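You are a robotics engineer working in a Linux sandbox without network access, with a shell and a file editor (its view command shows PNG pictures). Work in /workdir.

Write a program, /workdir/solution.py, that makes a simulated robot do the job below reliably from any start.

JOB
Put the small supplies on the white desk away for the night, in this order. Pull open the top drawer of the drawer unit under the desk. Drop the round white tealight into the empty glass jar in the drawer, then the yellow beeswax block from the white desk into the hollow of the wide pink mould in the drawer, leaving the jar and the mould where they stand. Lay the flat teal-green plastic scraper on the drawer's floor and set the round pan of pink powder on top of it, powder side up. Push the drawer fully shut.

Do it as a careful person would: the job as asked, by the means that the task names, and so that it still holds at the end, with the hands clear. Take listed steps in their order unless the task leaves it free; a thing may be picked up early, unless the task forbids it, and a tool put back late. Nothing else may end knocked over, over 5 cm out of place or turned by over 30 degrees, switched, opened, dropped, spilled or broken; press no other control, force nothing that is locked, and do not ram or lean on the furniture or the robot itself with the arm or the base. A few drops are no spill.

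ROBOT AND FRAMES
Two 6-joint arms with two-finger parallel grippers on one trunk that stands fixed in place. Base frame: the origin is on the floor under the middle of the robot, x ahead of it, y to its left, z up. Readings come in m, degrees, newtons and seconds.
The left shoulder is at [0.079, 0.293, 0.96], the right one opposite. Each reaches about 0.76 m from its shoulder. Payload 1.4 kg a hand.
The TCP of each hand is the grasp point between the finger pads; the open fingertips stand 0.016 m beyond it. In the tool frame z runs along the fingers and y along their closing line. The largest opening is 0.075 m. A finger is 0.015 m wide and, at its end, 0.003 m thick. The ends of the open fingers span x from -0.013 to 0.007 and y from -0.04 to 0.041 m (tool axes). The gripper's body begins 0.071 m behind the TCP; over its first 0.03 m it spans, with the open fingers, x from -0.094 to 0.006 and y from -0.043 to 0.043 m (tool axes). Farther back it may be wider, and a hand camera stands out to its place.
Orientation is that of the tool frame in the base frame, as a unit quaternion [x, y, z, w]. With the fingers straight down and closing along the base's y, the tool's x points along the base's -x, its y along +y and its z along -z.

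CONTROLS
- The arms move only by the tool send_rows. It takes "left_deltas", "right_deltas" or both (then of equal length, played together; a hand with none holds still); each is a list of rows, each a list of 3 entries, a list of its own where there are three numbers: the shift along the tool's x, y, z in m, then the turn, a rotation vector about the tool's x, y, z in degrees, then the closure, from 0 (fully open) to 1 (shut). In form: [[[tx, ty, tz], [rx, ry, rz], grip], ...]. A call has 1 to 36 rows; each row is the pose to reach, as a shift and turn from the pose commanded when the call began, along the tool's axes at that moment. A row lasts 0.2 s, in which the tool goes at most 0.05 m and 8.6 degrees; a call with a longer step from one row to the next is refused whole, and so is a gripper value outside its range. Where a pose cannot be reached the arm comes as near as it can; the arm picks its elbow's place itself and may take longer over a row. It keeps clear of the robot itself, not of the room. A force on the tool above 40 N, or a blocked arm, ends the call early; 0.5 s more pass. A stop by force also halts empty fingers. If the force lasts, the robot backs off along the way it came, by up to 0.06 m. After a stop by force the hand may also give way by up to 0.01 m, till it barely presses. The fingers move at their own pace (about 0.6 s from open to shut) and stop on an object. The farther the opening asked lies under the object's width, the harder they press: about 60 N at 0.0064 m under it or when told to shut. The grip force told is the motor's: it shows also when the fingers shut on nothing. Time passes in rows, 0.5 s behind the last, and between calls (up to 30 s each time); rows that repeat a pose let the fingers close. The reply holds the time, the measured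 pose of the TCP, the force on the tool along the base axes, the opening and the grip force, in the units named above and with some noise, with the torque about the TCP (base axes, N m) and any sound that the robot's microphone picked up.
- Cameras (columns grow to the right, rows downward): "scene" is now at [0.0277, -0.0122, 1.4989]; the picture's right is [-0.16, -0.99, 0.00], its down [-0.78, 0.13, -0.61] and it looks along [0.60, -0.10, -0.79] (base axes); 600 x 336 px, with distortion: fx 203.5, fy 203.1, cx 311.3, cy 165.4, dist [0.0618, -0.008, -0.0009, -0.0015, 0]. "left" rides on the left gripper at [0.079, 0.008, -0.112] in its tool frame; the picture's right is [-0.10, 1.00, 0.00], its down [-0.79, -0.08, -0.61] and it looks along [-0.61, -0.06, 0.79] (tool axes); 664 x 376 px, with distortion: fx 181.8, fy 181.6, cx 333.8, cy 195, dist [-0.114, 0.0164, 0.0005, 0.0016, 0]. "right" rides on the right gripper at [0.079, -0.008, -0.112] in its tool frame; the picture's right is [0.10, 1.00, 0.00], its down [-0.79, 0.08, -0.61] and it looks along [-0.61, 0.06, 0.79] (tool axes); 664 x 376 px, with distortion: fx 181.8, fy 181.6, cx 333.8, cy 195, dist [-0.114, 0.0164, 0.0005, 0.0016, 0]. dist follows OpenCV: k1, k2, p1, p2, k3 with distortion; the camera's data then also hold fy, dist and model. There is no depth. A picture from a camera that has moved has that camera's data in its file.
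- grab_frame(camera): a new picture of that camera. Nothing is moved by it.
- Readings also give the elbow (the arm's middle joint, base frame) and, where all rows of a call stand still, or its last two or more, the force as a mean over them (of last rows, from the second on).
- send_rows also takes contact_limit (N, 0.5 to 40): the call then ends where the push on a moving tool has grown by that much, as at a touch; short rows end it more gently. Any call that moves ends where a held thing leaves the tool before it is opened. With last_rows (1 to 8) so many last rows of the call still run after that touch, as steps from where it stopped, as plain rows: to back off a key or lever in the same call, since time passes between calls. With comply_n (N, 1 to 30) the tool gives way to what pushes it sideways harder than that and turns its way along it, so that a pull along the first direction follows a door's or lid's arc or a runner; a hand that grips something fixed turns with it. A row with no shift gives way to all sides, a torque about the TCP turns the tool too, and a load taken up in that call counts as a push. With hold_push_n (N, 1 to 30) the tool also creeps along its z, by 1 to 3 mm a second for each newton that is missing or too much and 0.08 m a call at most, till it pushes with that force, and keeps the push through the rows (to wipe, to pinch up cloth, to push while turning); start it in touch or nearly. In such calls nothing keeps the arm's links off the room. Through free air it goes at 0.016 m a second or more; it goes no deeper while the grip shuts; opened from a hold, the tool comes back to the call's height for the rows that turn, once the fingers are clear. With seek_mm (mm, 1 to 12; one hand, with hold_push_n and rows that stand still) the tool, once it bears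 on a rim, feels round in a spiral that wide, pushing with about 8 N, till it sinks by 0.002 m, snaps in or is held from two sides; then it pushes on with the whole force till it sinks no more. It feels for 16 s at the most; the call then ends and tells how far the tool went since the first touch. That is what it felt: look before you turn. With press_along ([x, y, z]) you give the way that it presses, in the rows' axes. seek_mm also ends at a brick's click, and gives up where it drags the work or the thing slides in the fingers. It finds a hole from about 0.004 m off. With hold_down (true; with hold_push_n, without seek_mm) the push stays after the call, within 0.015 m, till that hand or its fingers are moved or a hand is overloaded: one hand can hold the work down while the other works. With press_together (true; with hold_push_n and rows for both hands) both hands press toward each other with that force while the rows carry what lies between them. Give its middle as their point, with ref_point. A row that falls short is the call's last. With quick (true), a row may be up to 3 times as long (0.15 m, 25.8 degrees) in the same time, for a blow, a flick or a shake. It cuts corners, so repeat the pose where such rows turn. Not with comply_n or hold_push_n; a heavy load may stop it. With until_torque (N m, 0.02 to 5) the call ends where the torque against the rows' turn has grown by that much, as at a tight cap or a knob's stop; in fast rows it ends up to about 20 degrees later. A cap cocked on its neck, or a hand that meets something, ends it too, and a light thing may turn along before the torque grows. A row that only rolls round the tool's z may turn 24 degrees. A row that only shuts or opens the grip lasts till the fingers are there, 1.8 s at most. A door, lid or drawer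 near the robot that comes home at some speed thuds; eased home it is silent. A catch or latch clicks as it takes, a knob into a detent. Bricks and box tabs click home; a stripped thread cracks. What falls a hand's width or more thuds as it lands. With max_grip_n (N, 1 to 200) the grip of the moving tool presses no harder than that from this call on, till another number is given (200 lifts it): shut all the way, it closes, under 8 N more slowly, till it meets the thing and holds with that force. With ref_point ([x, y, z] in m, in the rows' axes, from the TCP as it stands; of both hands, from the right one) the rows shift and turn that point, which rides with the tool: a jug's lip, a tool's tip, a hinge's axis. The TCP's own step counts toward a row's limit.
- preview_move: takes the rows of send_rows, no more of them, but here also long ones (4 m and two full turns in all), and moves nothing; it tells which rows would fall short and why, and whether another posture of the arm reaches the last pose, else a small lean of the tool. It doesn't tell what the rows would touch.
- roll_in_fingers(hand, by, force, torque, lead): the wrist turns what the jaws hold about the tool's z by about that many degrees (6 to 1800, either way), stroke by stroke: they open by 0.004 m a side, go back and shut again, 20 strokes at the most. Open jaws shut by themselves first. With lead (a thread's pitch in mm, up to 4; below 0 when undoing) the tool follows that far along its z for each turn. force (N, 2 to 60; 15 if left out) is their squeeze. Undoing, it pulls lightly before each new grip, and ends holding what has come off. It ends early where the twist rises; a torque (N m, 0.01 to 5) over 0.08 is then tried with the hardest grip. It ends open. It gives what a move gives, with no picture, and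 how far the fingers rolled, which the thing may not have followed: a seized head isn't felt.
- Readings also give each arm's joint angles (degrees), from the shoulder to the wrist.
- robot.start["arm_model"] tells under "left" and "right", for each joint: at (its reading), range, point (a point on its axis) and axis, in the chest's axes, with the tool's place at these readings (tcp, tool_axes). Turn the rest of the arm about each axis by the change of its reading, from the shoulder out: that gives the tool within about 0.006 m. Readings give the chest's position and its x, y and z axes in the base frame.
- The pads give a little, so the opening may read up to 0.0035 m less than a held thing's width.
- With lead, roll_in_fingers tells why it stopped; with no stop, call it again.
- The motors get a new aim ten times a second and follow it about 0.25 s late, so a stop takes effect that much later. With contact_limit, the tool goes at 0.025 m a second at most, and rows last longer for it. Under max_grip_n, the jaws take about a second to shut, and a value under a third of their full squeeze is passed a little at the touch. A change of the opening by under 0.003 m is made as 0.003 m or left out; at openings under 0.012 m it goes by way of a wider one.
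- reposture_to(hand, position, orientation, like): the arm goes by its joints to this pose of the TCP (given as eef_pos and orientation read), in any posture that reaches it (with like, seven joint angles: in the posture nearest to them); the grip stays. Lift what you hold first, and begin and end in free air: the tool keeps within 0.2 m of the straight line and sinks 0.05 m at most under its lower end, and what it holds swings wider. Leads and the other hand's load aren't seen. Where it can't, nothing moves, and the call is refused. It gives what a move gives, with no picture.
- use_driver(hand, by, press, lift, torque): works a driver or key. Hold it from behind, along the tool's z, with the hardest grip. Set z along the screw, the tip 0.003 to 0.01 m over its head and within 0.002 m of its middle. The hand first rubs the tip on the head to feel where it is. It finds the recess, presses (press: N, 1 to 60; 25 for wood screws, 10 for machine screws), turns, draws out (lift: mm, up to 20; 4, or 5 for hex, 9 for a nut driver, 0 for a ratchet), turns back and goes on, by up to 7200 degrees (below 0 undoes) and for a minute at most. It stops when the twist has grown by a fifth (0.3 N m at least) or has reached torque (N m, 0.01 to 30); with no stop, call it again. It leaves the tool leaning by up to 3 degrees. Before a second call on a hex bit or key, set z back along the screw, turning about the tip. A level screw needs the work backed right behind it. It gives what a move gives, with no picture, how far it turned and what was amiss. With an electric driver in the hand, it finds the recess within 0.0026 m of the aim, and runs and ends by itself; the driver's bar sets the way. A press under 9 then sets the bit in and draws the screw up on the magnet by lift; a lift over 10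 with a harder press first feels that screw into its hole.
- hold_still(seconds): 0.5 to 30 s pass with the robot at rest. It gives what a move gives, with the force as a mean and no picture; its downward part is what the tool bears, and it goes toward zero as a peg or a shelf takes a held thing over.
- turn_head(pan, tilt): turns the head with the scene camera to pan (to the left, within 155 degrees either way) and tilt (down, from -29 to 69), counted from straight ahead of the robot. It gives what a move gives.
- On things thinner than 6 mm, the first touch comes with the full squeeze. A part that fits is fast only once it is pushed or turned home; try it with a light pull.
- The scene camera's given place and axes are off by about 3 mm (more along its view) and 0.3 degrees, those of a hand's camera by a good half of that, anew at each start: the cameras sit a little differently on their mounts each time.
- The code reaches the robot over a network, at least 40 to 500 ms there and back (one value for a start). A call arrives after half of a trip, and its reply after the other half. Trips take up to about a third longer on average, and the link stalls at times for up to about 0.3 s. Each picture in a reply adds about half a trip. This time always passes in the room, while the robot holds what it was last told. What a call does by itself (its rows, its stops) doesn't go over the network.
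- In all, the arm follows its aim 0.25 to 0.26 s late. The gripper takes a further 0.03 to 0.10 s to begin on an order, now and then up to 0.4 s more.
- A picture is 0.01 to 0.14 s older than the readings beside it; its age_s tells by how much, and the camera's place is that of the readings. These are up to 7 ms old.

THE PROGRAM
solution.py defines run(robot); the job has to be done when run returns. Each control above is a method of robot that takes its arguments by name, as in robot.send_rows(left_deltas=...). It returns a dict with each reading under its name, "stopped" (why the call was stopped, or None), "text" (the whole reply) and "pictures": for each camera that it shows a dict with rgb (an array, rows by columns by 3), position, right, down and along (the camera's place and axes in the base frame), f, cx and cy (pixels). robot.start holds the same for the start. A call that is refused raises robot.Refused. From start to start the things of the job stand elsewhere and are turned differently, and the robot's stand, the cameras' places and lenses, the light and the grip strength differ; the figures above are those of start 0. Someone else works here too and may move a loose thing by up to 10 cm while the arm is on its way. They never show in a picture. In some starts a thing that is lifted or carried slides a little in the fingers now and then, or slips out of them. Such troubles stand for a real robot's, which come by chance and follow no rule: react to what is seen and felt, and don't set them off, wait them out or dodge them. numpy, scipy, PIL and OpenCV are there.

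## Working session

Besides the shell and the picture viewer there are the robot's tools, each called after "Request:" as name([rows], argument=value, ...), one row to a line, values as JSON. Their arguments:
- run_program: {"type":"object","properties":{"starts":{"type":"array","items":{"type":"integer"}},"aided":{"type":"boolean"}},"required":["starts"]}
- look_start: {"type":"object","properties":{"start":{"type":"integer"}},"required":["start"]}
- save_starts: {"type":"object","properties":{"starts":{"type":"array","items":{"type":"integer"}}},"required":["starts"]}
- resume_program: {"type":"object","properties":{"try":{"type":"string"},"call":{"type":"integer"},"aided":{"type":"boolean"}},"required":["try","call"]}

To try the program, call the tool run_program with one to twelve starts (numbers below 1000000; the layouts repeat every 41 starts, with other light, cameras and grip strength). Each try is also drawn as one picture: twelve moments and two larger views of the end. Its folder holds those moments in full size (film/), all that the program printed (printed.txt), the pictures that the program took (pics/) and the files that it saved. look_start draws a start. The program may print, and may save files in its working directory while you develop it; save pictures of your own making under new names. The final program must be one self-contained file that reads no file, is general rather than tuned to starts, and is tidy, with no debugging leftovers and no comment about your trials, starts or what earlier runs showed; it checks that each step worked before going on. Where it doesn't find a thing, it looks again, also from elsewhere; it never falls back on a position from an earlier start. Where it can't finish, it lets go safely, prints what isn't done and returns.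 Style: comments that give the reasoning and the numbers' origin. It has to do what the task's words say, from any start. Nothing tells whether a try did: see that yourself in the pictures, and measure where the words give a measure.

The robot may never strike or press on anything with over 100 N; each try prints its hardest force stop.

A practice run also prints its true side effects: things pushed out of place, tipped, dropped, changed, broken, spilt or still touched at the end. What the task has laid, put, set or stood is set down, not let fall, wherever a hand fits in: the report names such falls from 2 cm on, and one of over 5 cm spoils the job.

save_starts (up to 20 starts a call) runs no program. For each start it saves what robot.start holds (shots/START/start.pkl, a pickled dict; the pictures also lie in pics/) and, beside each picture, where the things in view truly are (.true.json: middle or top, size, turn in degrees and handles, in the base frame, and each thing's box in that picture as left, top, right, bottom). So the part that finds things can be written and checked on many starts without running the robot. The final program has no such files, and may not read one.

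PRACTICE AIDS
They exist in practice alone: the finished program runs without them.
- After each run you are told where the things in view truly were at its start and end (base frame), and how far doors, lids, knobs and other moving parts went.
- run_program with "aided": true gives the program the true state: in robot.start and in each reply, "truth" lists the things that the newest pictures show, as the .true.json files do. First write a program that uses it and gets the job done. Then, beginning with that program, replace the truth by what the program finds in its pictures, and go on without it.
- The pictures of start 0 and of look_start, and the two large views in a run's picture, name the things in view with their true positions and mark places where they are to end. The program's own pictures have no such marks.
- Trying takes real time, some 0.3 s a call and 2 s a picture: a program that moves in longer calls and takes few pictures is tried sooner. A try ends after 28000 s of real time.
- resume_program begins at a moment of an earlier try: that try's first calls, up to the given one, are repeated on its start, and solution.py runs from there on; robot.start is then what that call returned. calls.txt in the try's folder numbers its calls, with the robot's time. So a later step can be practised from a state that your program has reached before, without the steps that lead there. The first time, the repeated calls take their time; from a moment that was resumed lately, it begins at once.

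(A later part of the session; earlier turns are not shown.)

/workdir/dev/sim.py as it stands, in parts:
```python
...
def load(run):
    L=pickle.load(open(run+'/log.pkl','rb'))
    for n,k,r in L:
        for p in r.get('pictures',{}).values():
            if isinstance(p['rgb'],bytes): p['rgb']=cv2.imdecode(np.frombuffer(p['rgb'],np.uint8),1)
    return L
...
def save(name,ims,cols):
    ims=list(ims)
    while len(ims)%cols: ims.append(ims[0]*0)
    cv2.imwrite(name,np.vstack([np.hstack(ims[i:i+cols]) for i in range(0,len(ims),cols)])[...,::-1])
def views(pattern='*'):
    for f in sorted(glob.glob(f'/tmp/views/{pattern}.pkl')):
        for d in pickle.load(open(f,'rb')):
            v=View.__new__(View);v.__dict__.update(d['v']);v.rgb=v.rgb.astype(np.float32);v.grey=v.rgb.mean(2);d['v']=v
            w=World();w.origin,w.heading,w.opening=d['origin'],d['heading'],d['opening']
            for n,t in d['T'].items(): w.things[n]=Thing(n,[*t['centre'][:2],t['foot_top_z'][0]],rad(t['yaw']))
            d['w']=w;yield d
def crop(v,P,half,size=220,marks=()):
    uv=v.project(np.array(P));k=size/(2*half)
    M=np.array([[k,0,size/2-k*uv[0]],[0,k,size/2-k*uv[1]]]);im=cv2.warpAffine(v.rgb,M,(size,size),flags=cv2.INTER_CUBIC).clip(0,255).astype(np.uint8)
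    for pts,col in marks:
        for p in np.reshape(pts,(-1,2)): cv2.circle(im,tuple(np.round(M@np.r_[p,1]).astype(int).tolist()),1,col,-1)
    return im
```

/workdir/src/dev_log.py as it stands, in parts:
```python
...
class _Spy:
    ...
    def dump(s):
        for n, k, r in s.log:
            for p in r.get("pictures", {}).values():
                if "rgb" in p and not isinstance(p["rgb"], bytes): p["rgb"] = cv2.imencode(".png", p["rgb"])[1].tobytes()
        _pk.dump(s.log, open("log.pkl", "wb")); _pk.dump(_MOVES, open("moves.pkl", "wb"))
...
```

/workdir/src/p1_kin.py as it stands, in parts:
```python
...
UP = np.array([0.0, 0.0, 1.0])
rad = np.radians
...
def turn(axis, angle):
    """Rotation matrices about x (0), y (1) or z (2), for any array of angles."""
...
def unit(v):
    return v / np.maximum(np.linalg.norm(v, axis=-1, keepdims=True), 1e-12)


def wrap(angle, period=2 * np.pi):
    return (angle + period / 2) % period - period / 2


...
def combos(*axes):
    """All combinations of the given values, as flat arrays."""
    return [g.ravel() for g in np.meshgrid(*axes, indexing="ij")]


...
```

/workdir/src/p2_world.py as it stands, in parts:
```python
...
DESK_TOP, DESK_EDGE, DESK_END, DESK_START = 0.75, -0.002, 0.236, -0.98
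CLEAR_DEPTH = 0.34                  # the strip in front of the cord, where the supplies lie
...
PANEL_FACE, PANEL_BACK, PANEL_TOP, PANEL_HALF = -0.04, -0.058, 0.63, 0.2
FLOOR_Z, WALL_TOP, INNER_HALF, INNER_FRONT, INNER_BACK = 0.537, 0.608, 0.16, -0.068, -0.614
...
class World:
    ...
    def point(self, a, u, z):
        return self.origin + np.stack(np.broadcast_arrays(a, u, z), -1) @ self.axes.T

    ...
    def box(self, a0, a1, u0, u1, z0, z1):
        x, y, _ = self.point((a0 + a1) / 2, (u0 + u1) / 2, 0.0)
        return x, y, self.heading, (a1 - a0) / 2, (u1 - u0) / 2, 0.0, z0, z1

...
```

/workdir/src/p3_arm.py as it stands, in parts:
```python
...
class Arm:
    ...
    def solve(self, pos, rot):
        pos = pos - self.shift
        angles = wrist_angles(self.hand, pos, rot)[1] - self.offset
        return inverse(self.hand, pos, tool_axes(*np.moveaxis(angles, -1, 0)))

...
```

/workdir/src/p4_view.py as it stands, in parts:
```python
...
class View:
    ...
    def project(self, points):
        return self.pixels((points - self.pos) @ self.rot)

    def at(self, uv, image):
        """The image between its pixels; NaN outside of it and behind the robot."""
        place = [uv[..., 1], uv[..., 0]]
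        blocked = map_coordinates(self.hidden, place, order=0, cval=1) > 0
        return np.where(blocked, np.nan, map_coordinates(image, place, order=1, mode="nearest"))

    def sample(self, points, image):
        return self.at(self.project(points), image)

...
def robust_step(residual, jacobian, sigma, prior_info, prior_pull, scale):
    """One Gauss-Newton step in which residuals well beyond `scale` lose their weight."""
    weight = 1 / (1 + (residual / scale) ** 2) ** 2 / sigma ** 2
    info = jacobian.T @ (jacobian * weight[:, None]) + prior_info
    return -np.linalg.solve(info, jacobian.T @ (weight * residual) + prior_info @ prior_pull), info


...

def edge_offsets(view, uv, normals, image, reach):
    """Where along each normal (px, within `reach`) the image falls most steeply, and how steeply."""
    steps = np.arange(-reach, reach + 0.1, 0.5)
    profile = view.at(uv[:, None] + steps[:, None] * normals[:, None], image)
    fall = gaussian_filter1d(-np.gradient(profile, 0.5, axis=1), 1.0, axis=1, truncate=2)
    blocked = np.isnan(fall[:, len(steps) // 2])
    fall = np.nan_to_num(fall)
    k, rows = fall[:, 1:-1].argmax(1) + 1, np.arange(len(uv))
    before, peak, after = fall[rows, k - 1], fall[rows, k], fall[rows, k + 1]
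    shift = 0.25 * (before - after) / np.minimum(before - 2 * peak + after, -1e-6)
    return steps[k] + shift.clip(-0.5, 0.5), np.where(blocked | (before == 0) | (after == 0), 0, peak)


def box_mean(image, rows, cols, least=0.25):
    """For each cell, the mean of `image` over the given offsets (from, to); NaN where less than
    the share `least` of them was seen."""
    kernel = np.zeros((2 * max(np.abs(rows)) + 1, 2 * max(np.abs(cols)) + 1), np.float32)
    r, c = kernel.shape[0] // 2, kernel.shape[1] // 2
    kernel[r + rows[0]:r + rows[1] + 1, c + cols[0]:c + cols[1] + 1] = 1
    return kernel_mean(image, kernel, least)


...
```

View /tmp/a.png

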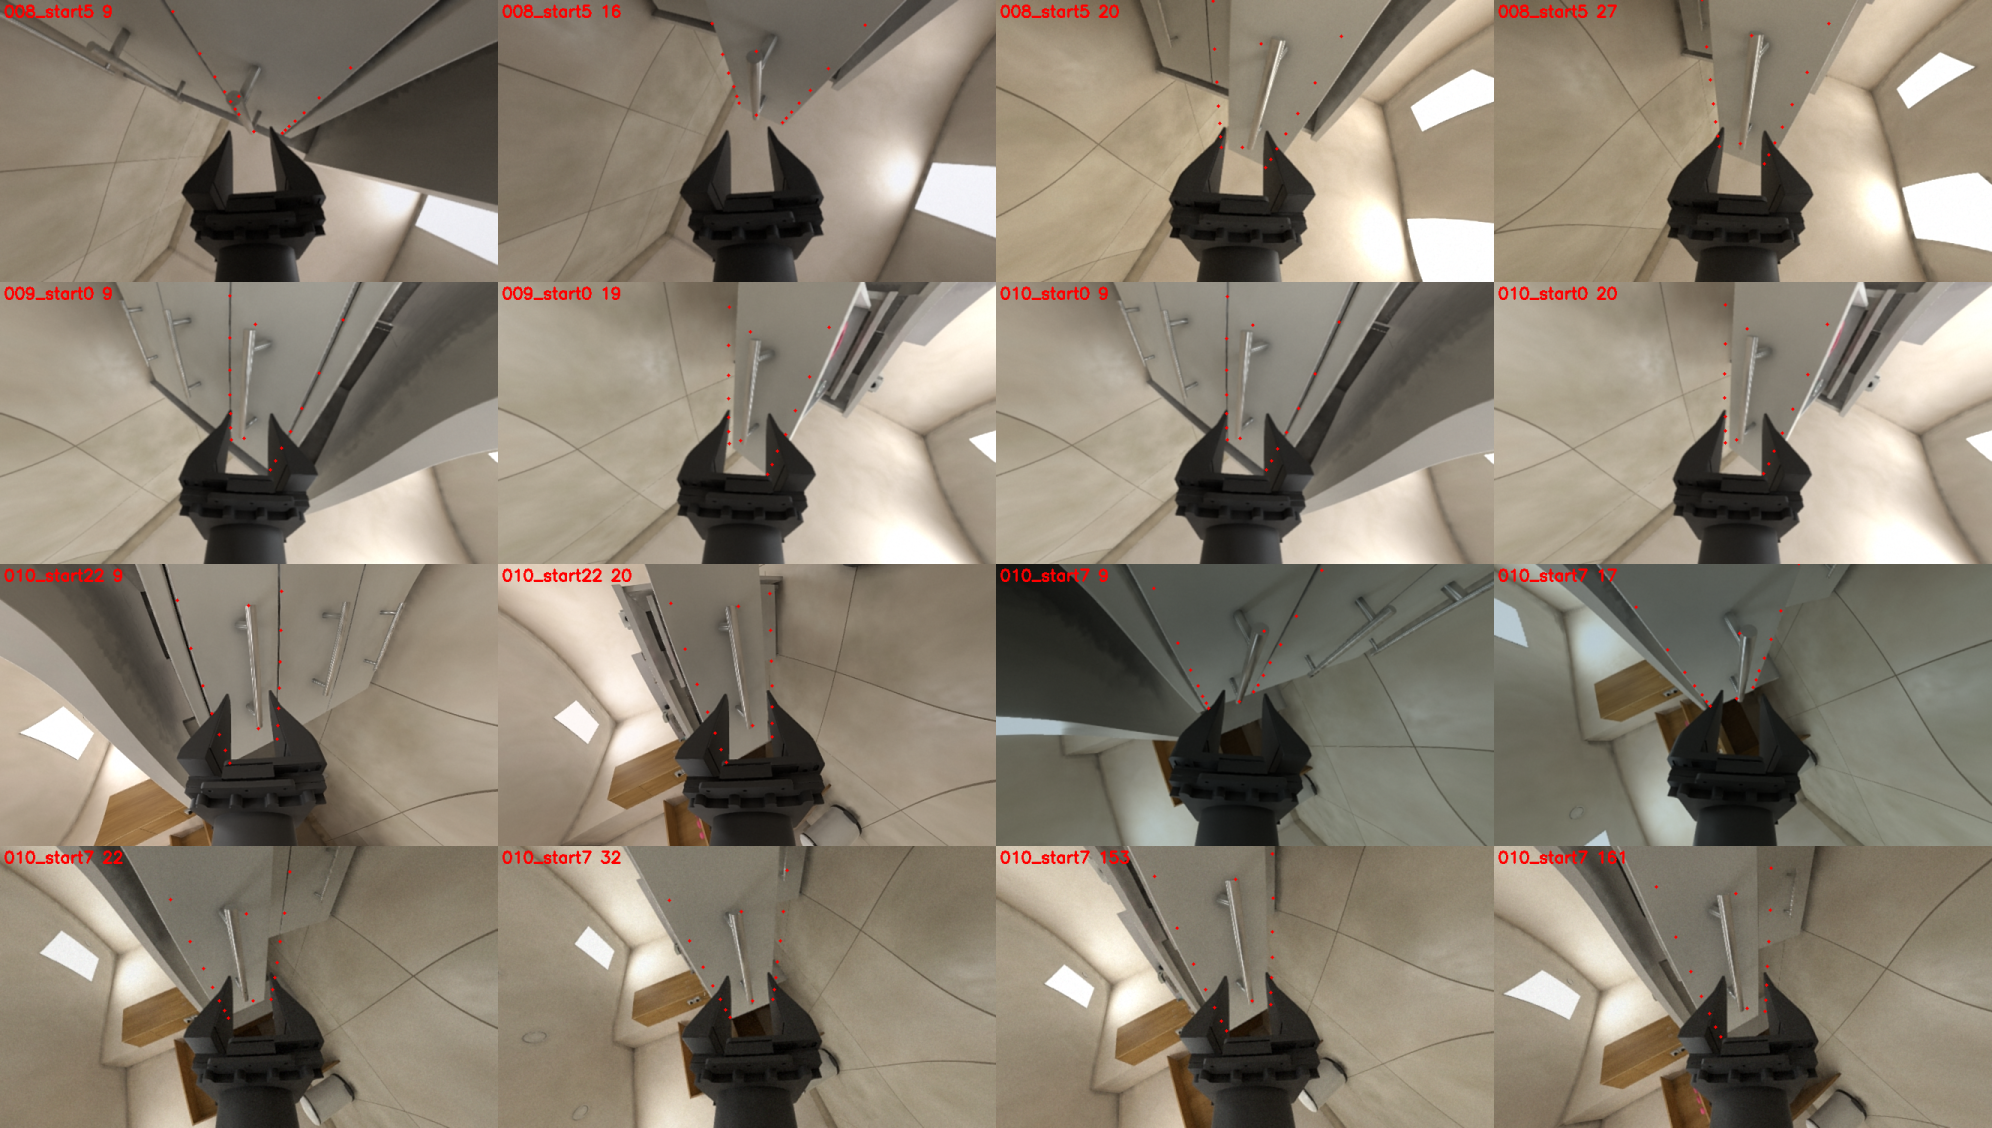

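```bash
cd /workdir; python3 - <<'E'
import re
s=open('src/p4_view.py').read()
old=s[s.index('def edge_offsets'):s.index('def box_mean')]
new='''def edge_offsets(view, uv, normals, image, reach, ridge=False):
    """Where along each normal (px, within `reach`) the image falls most steeply, and how steeply;
    for a `ridge`, where it is highest, and how high. The strength is NaN where it cannot be seen."""
    steps = np.arange(-reach, reach + 0.1, 0.5)
    profile = view.at(uv[:, None] + steps[:, None] * normals[:, None], image)
    fall = gaussian_filter1d(profile if ridge else -np.gradient(profile, 0.5, axis=1), 1.0, axis=1, truncate=2)
    blocked = np.isnan(fall[:, len(steps) // 2])
    fall = np.nan_to_num(fall)
    k, rows = fall[:, 1:-1].argmax(1) + 1, np.arange(len(uv))
    before, peak, after = fall[rows, k - 1], fall[rows, k], fall[rows, k + 1]
    shift = 0.25 * (before - after) / np.minimum(before - 2 * peak + after, -1e-6)
    peak = np.where((before == 0) | (after == 0) | (peak < np.maximum(before, after)), 0, peak)
    return steps[k] + shift.clip(-0.5, 0.5), np.where(blocked, np.nan, peak)


'''
s=s.replace(old,new)
open('src/p4_view.py','w').write(s)
E
cat > src/p5_find.py <<'E'
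# -------------------------------------------------------------- finding things
def rounded(length, width, corner, z, shift=0.0):
    """Points round a level rectangle with round corners; a circle if they are as large as can be."""
    angles = rad(np.arange(0, 360, 10) + 5)
    c, s = np.cos(angles), np.sin(angles)
    return np.stack([shift + np.sign(c) * (length / 2 - corner) + corner * c,
                     np.sign(s) * (width / 2 - corner) + corner * s, np.full(len(c), z)], 1)


def circle(radius, z):
    return rounded(2 * radius, 2 * radius, radius, z)


# What shows of each thing, from the middle of its foot, as measured in close pictures: the wax's
# top, the jar's rim, the powder's surface, and the whole outline of the others. The scraper is
# ground to an edge at one end.
SHAPE = {"tealight": circle(0.0185, 0.017), "jar": circle(0.03, 0.068), "pan": circle(0.022, 0.012),
         "block": np.vstack([rounded(0.045, 0.03, 0.002, 0), rounded(0.045, 0.03, 0.002, 0.016)]),
         "scraper": np.vstack([rounded(0.075, 0.05, 0.004, 0), rounded(0.05, 0.05, 0.002, 0.007, -0.0125)]),
         "mould": np.vstack([rounded(0.11, 0.11, 0.015, 0), rounded(0.11, 0.11, 0.015, 0.035)])}
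# Colours in the plane of log(R/G) and log(B/G): the hue's range in degrees and the least saturation.
COLOUR = {"block": (-95, -52, 0.3), "scraper": (155, 215, 0.17), "pan": (11, 50, 0.22),
          "mould": (9, 45, 0.4), "roller": (-15, 10, 0.4), "pegs": (-80, -40, 0.17)}


def regions(world):
    """Where loose things can lie: the level of the desk and of the drawer's floor, each with its
    bounds (a from, a to, u from, u to)."""
    found = {DESK_TOP: (-CLEAR_DEPTH, DESK_EDGE, -0.62, DESK_END)}
    if world.opening > 0.3:
        found[FLOOR_Z] = (PANEL_FACE, world.opening + INNER_FRONT, -INNER_HALF, INNER_HALF)
    return found


def within(world, points, bounds, margin):
    a, u, _ = np.moveaxis(world.local(points), -1, 0)
    return (a > bounds[0] + margin) & (a < bounds[1] - margin) & (u > bounds[2] + margin) & (u < bounds[3] - margin)


class Sight:
    """What one view shows of the loose things."""

    def __init__(self, view, world):
        self.view, self.world = view, world
        # The desk and the drawer are white, so their middle colour is the camera's cast.
        white = np.vstack([world.point(*combos(np.linspace(a0, a1, 24)[1:-1], np.linspace(u0, u1, 30)[1:-1]), level)
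                           for level, (a0, a1, u0, u1) in regions(world).items()])
        white = white[self.in_sight(white + 0.003 * UP)]
        tint = np.stack([view.sample(white, view.rgb[..., k]) for k in range(3)], 1)
        tint = np.median(tint / tint.mean(1, keepdims=True), axis=0) if len(white) > 10 else np.ones(3)
        light = np.log(view.rgb / np.float32(tint) + 10)
        self.light = light.mean(2)
        self.chroma = light[..., [0, 2]] - light[..., 1:2]
        smooth = cv2.GaussianBlur(self.chroma, (0, 0), 0.7)
        self.hue = np.degrees(np.arctan2(smooth[..., 1], smooth[..., 0]))
        self.saturation = np.hypot(smooth[..., 0], smooth[..., 1])

    def in_sight(self, points):
        """Which points are in the picture, with neither the robot nor the furniture before them."""
        seen = np.isfinite(self.view.sample(points, self.view.grey))
        solids = self.world.solids()
        for name in ("desk", "unit", "panel", "near_wall", "far_wall", "front_wall"):
            if name in solids:
                seen &= ~cuts(self.view.pos, points, solids[name])
        return seen

    def coloured(self, name):
        low, high, least = COLOUR[name]
        return ((self.hue - low) % 360 < high - low) & (self.saturation > least) & (self.view.hidden == 0)

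    def cover(self, points):
        """The pixels within the outline of some points."""
        mask, uv = np.zeros_like(self.view.hidden), self.view.project(points)
        uv = uv[uv[:, 0] > -999]
        if len(uv) > 2:
            cv2.fillConvexPoly(mask, cv2.convexHull(np.int32(np.round(8 * uv))), 1, shift=3)
        return (mask > 0) & (self.view.hidden == 0)

    def fit(self, name, start, spread, reaches):
        """Fit a thing's outline to the picture's edges. `start` is x, y, z and heading, and `spread`
        how well each is known. Gives the fit, the shares of the outline that are in sight and that
        match, and the variance of z."""
        view, image, least = self.view, *self.edges(name)
        start, info = np.array(start, float), np.diag(1 / np.square(spread))
        fit = start.copy()

        def body(x):
            return SHAPE[name] @ turn(2, x[3]).T + x[:3]

        for reach in reaches:
            local = (body(fit) - view.pos) @ view.rot
            if local[:, 2].min() < 0.02:
                return fit, 0.0, 0.0, 1.0
            flat = local[:, :2] / local[:, 2:]
            first = cv2.convexHull(np.float32(flat), returnPoints=False)[:, 0]
            second = np.roll(first, -1)
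            along = np.r_[0, np.cumsum(np.linalg.norm(flat[second] - flat[first], axis=1) + 1e-9)]
            marks = np.interp((np.arange(64) + 0.5) / 64 * along[-1], along, np.arange(len(along)))
            first, second, share = first[marks.astype(int)], second[marks.astype(int)], marks[:, None] % 1

            def outline(x, on=0.0):
                return body(x)[first] * (1 - share - on) + body(x)[second] * (share + on)

            uv = view.project(outline(fit))
            run = unit(view.project(outline(fit, 0.01)) - uv)
            normals = np.stack([run[:, 1], -run[:, 0]], 1)
            offset, strength = edge_offsets(view, uv, normals, image, reach, ridge=name == "jar")
            seen = np.isfinite(strength) & self.in_sight(outline(fit) + 0.012 * UP)
            good = seen & (strength > least)
            jacobian = np.stack([((view.project(outline(fit + 1e-5 * e)) - uv) * normals).sum(1) / 1e-5
                                 for e in np.eye(4)], 1)[good]
            step = np.zeros(4)
            for scale in (2 * reach, reach, reach / 2):
                more, total = robust_step(jacobian @ step - offset[good], jacobian, 0.8, info, fit + step - start, scale)
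                step += more
            fit += step
        close = np.abs(jacobian @ step - offset[good]) < 0.9
        return fit, seen.mean(), close.sum() / max(seen.sum(), 1), np.linalg.inv(total)[2, 2]

    def edges(self, name):
        """The image in which a thing's outline shows best, and the least strength that counts."""
        if name == "jar":
            return cv2.morphologyEx(self.light, cv2.MORPH_TOPHAT, np.ones((5, 5))), 0.035
        if name == "tealight":
            return self.light, 0.012
        hue = rad(np.mean(COLOUR[name][:2]))
        return self.chroma @ np.float32([np.cos(hue), np.sin(hue)]), 0.04


def cuts(eye, points, solid):
    """Whether the straight line from `eye` to each point passes through a box."""
    x, y, yaw, half_l, half_w, _, low, high = solid
    middle, half = np.array([x, y, (low + high) / 2]), np.array([half_l, half_w, (high - low) / 2])
    begin, run = (eye - middle) @ turn(2, yaw), (points - eye) @ turn(2, yaw) + 1e-9
    one, two = (-half - begin) / run, (half - begin) / run
    return np.maximum(np.minimum(one, two).max(-1), 0) < np.minimum(np.maximum(one, two).min(-1), 1)


E
cat > /tmp/t9.py <<'E'
exec(open('/workdir/dev/sim.py').read())
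R=[]
for d in views():
    if d['cam']=='scene': continue
    v,w=d['v'],d['w']
    if v.pos[2]<.62: continue
    S=Sight(v,w);row={}
    for n,t in w.things.items():
        if n not in SHAPE: continue
        if not (abs(t.pos[2]-.75)<.002 or (w.opening>.5 and abs(t.pos[2]-FLOOR_Z)<.002)): continue
        r=np.linalg.norm(t.pos-v.pos)
        if r>.42 or not S.in_sight(t.pos[None]+[0,0,t.height])[0]: continue
        f=max([S.fit(n,[*t.pos,t.yaw+k],[.02,.02,.015,.2],(10,7,4,3,2,2)) for k in ([0,np.pi] if n=='scraper' else [0])],key=lambda f:f[2])
        row[n]=(f,t.pos,t.yaw,r)
    R.append((d['run'],d['i'],v.pos,row))
pickle.dump(R,open('/tmp/fits.pkl','wb'))
out={}
for run,i,c,row in R:
    ok={n:x for n,x in row.items() if x[0][1]>.85 and x[0][2]>.6}
    for n,x in row.items():
        if x[0][1]>.85: out.setdefault(n,{}).setdefault('match',[]).append(x[0][2]);out[n].setdefault('dz',[]).append(1000*(x[0][0][2]-x[1][2]));out[n].setdefault('dyaw',[]).append(np.degrees(wrap(x[0][0][3]-x[2],np.pi)))
    if len(ok)<2: continue
    # camera shift from bearings only
    A=np.eye(3)/.01**2;b=np.zeros(3)
    for n,x in ok.items():
        h=SHAPE[n].mean(0)*[0,0,1];u=unit(x[0][0][:3]+h-c);P=(np.eye(3)-np.outer(u,u))/(.003*x[3]+.0003)**2;A+=P;b+=P@(x[1]+h-c)
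    s=np.linalg.solve(A,b);C=np.linalg.inv(A)
    for n,x in ok.items():
        h=SHAPE[n].mean(0)*[0,0,1];u=unit(x[0][0][:3]+h-c)
        if np.sqrt(u@C@u)/x[3]<.012: out[n].setdefault('scale',[]).append(100*(np.linalg.norm(x[1]+h-c-s)/np.linalg.norm(x[0][0][:3]+h-c)-1))
for n,o in out.items(): print(n,*[f"{k}[{len(a)}] {np.percentile(a,[10,50,90]).round(2)}" for k,a in o.items()])
E
time python3 /tmp/t9.py
```

```text
tealight match[22] [0.25 0.95 1.  ] dz[22] [-17.43  -9.88   4.61] dyaw[22] [-3.25 -0.59  1.62] scale[8] [-7.57 -3.74 14.24]
pan match[39] [0.98 1.   1.  ] dz[39] [-9.78  0.    5.68] dyaw[39] [-3.06 -0.34  1.09] scale[15] [-2.84 -1.28  1.52]
scraper match[24] [0.63 0.94 1.  ] dz[24] [-10.28  -4.13   1.42] dyaw[24] [-0.6   0.17  1.69] scale[8] [-10.66  -9.2   -3.13]
jar match[4] [0.6  0.87 0.96] dz[4] [-0.87 -0.08  5.48] dyaw[4] [0.38 2.7  3.92]
block match[21] [0.89 0.98 1.  ] dz[21] [-7.89 -1.66  0.15] dyaw[21] [-0.97  0.09  0.68] scale[5] [-11.11  -5.73  -5.59]
mould match[7] [0.52 0.8  0.92] dz[7] [-22.53 -19.93  -5.92] dyaw[7] [-0.62  0.4   1.1 ] scale[4] [-4.41 -4.26 -4.01]
real	0m9.896s
user	0m9.629s
sys	0m0.340s
```

```bash
cd /workdir; cat > /tmp/t10.py <<'E'
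exec(open('/workdir/dev/sim.py').read())
R={(r,i):row for r,i,c,row in pickle.load(open('/tmp/fits.pkl','rb'))}
ims={}
for d in views('0[01][789]*'):
    row=R.get((d['run'],d['i']))
    if not row or d['cam']=='scene': continue
    for n,(f,p,yaw,r) in row.items():
        if n in sys.argv[1:] and f[1]>.6:
            v=d['v'];x=f[0];P=SHAPE[n]@turn(2,x[3]).T+x[:3];uv=v.project(P);half=np.ptp(uv,axis=0).max()*.65
            if half>150: continue
            c=P.mean(0);im=crop(v,c,half,320);k=160/half;u0=v.project(c)
            h=cv2.convexHull(np.int32(((uv-u0)*k+160)*8));
            for q in ((uv-u0)*k+160)[::2]: cv2.circle(im,tuple(np.round(q).astype(int).tolist()),1,(0,0,255),-1)
            cv2.putText(im,f"{d['run'][2:3]}_{d['run'][9:]} {d['i']} dz{1000*(x[2]-p[2]):.0f} m{f[2]:.2f}",(2,14),0,.55,(255,0,0),1);ims.setdefault(n,[]).append((r,im))
save('/tmp/a.png',[im for n in sys.argv[1:] for r,im in (sorted(ims[n],key=lambda x:x[0])+[(0,np.zeros((320,320,3),np.uint8))]*6)[:6]],6)
E
python3 /tmp/t10.py block scraper mould tealight
```

```text
Traceback (most recent call last):
  File "/tmp/t10.py", line 15, in <module>
    save('/tmp/a.png',[im for n in sys.argv[1:] for r,im in (sorted(ims[n],key=lambda x:x[0])+[(0,np.zeros((320,320,3),np.uint8))]*6)[:6]],6)
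                                                                    ~~~^^^
KeyError: 'block'
```

View /tmp/a.png

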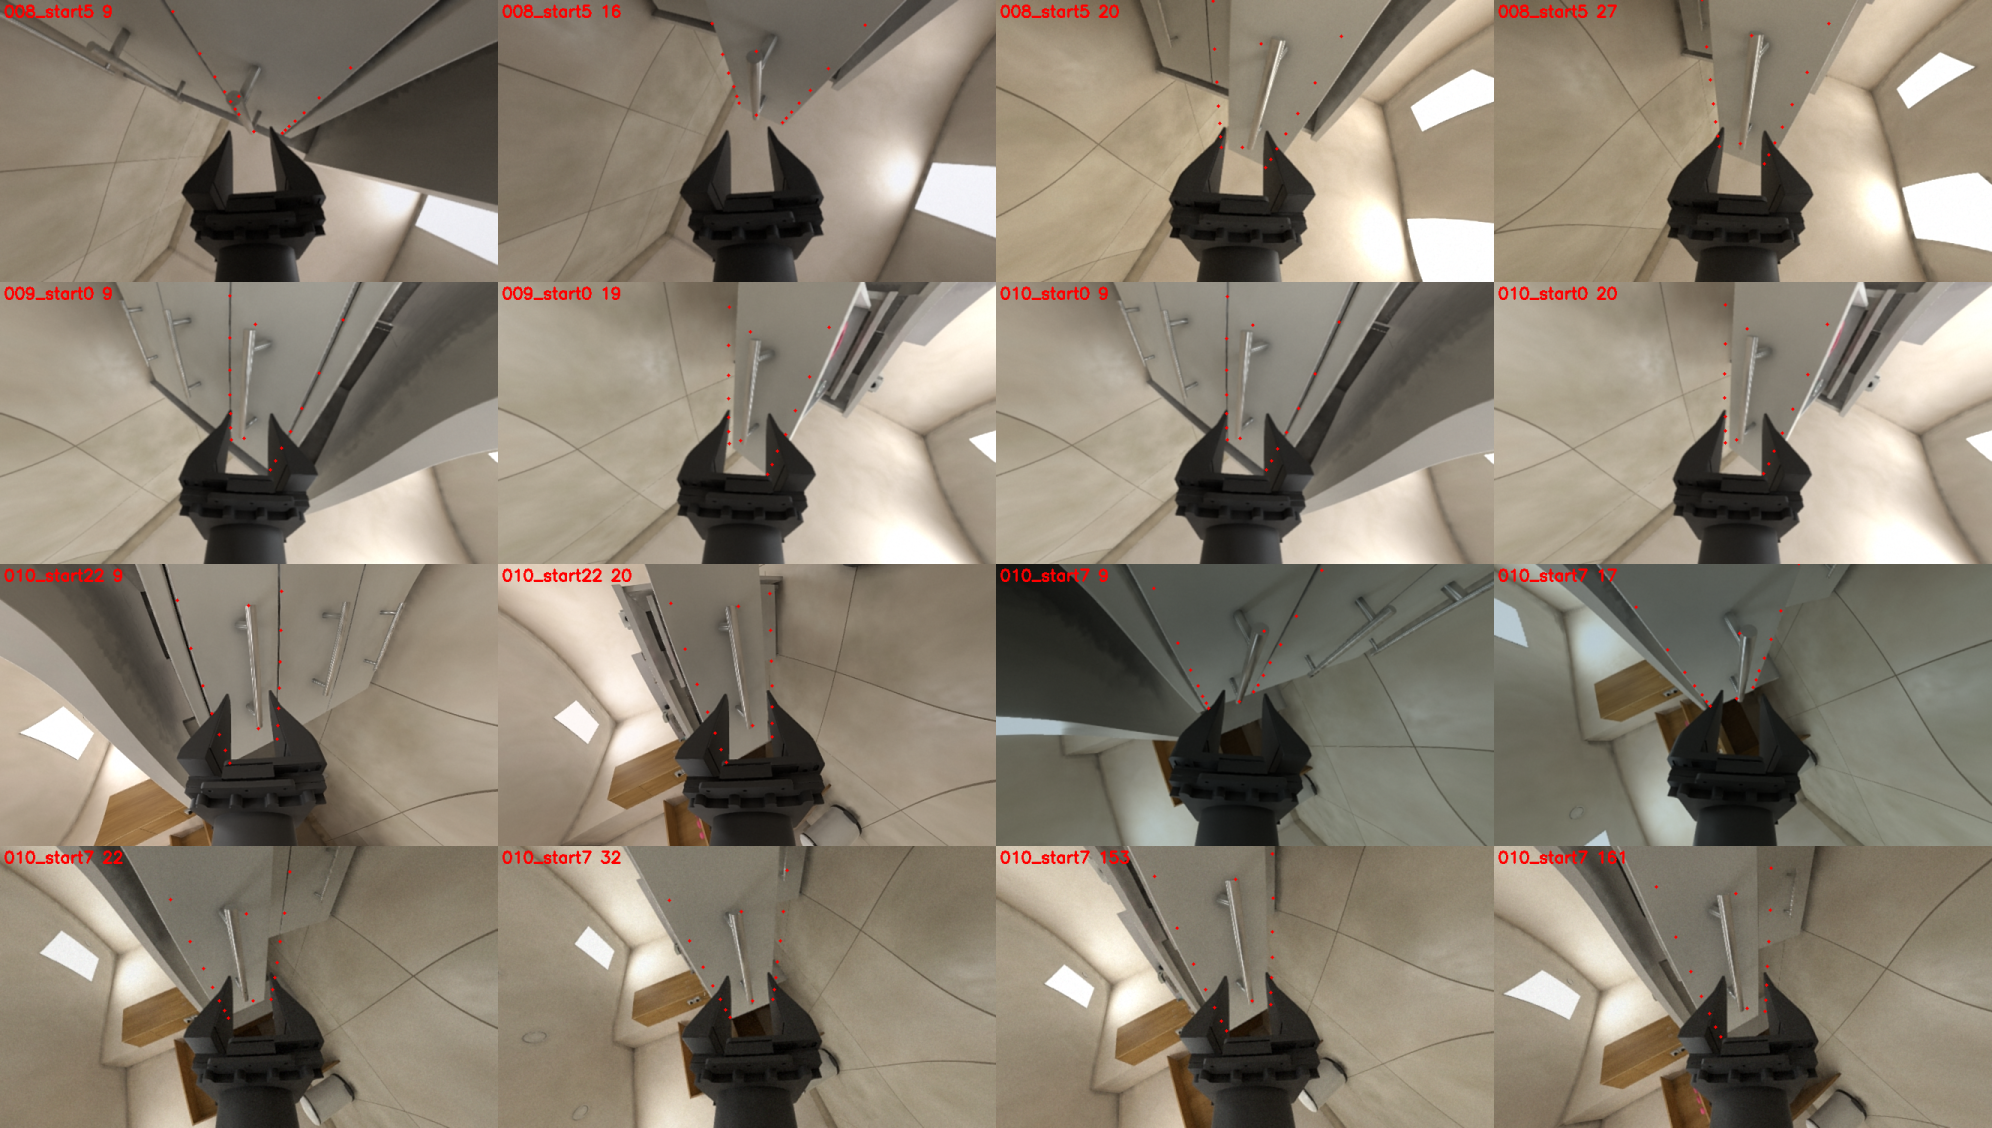

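```bash
cd /workdir; sed -i "s/views('0\[01\]\[789\]\*')/views()/; s/if not row or d\['cam'\]=='scene'/if not row or d['cam']=='scene' or d['i']==0/" /tmp/t10.py; python3 /tmp/t10.py block scraper mould tealight && echo ok
```

```text
ok
```

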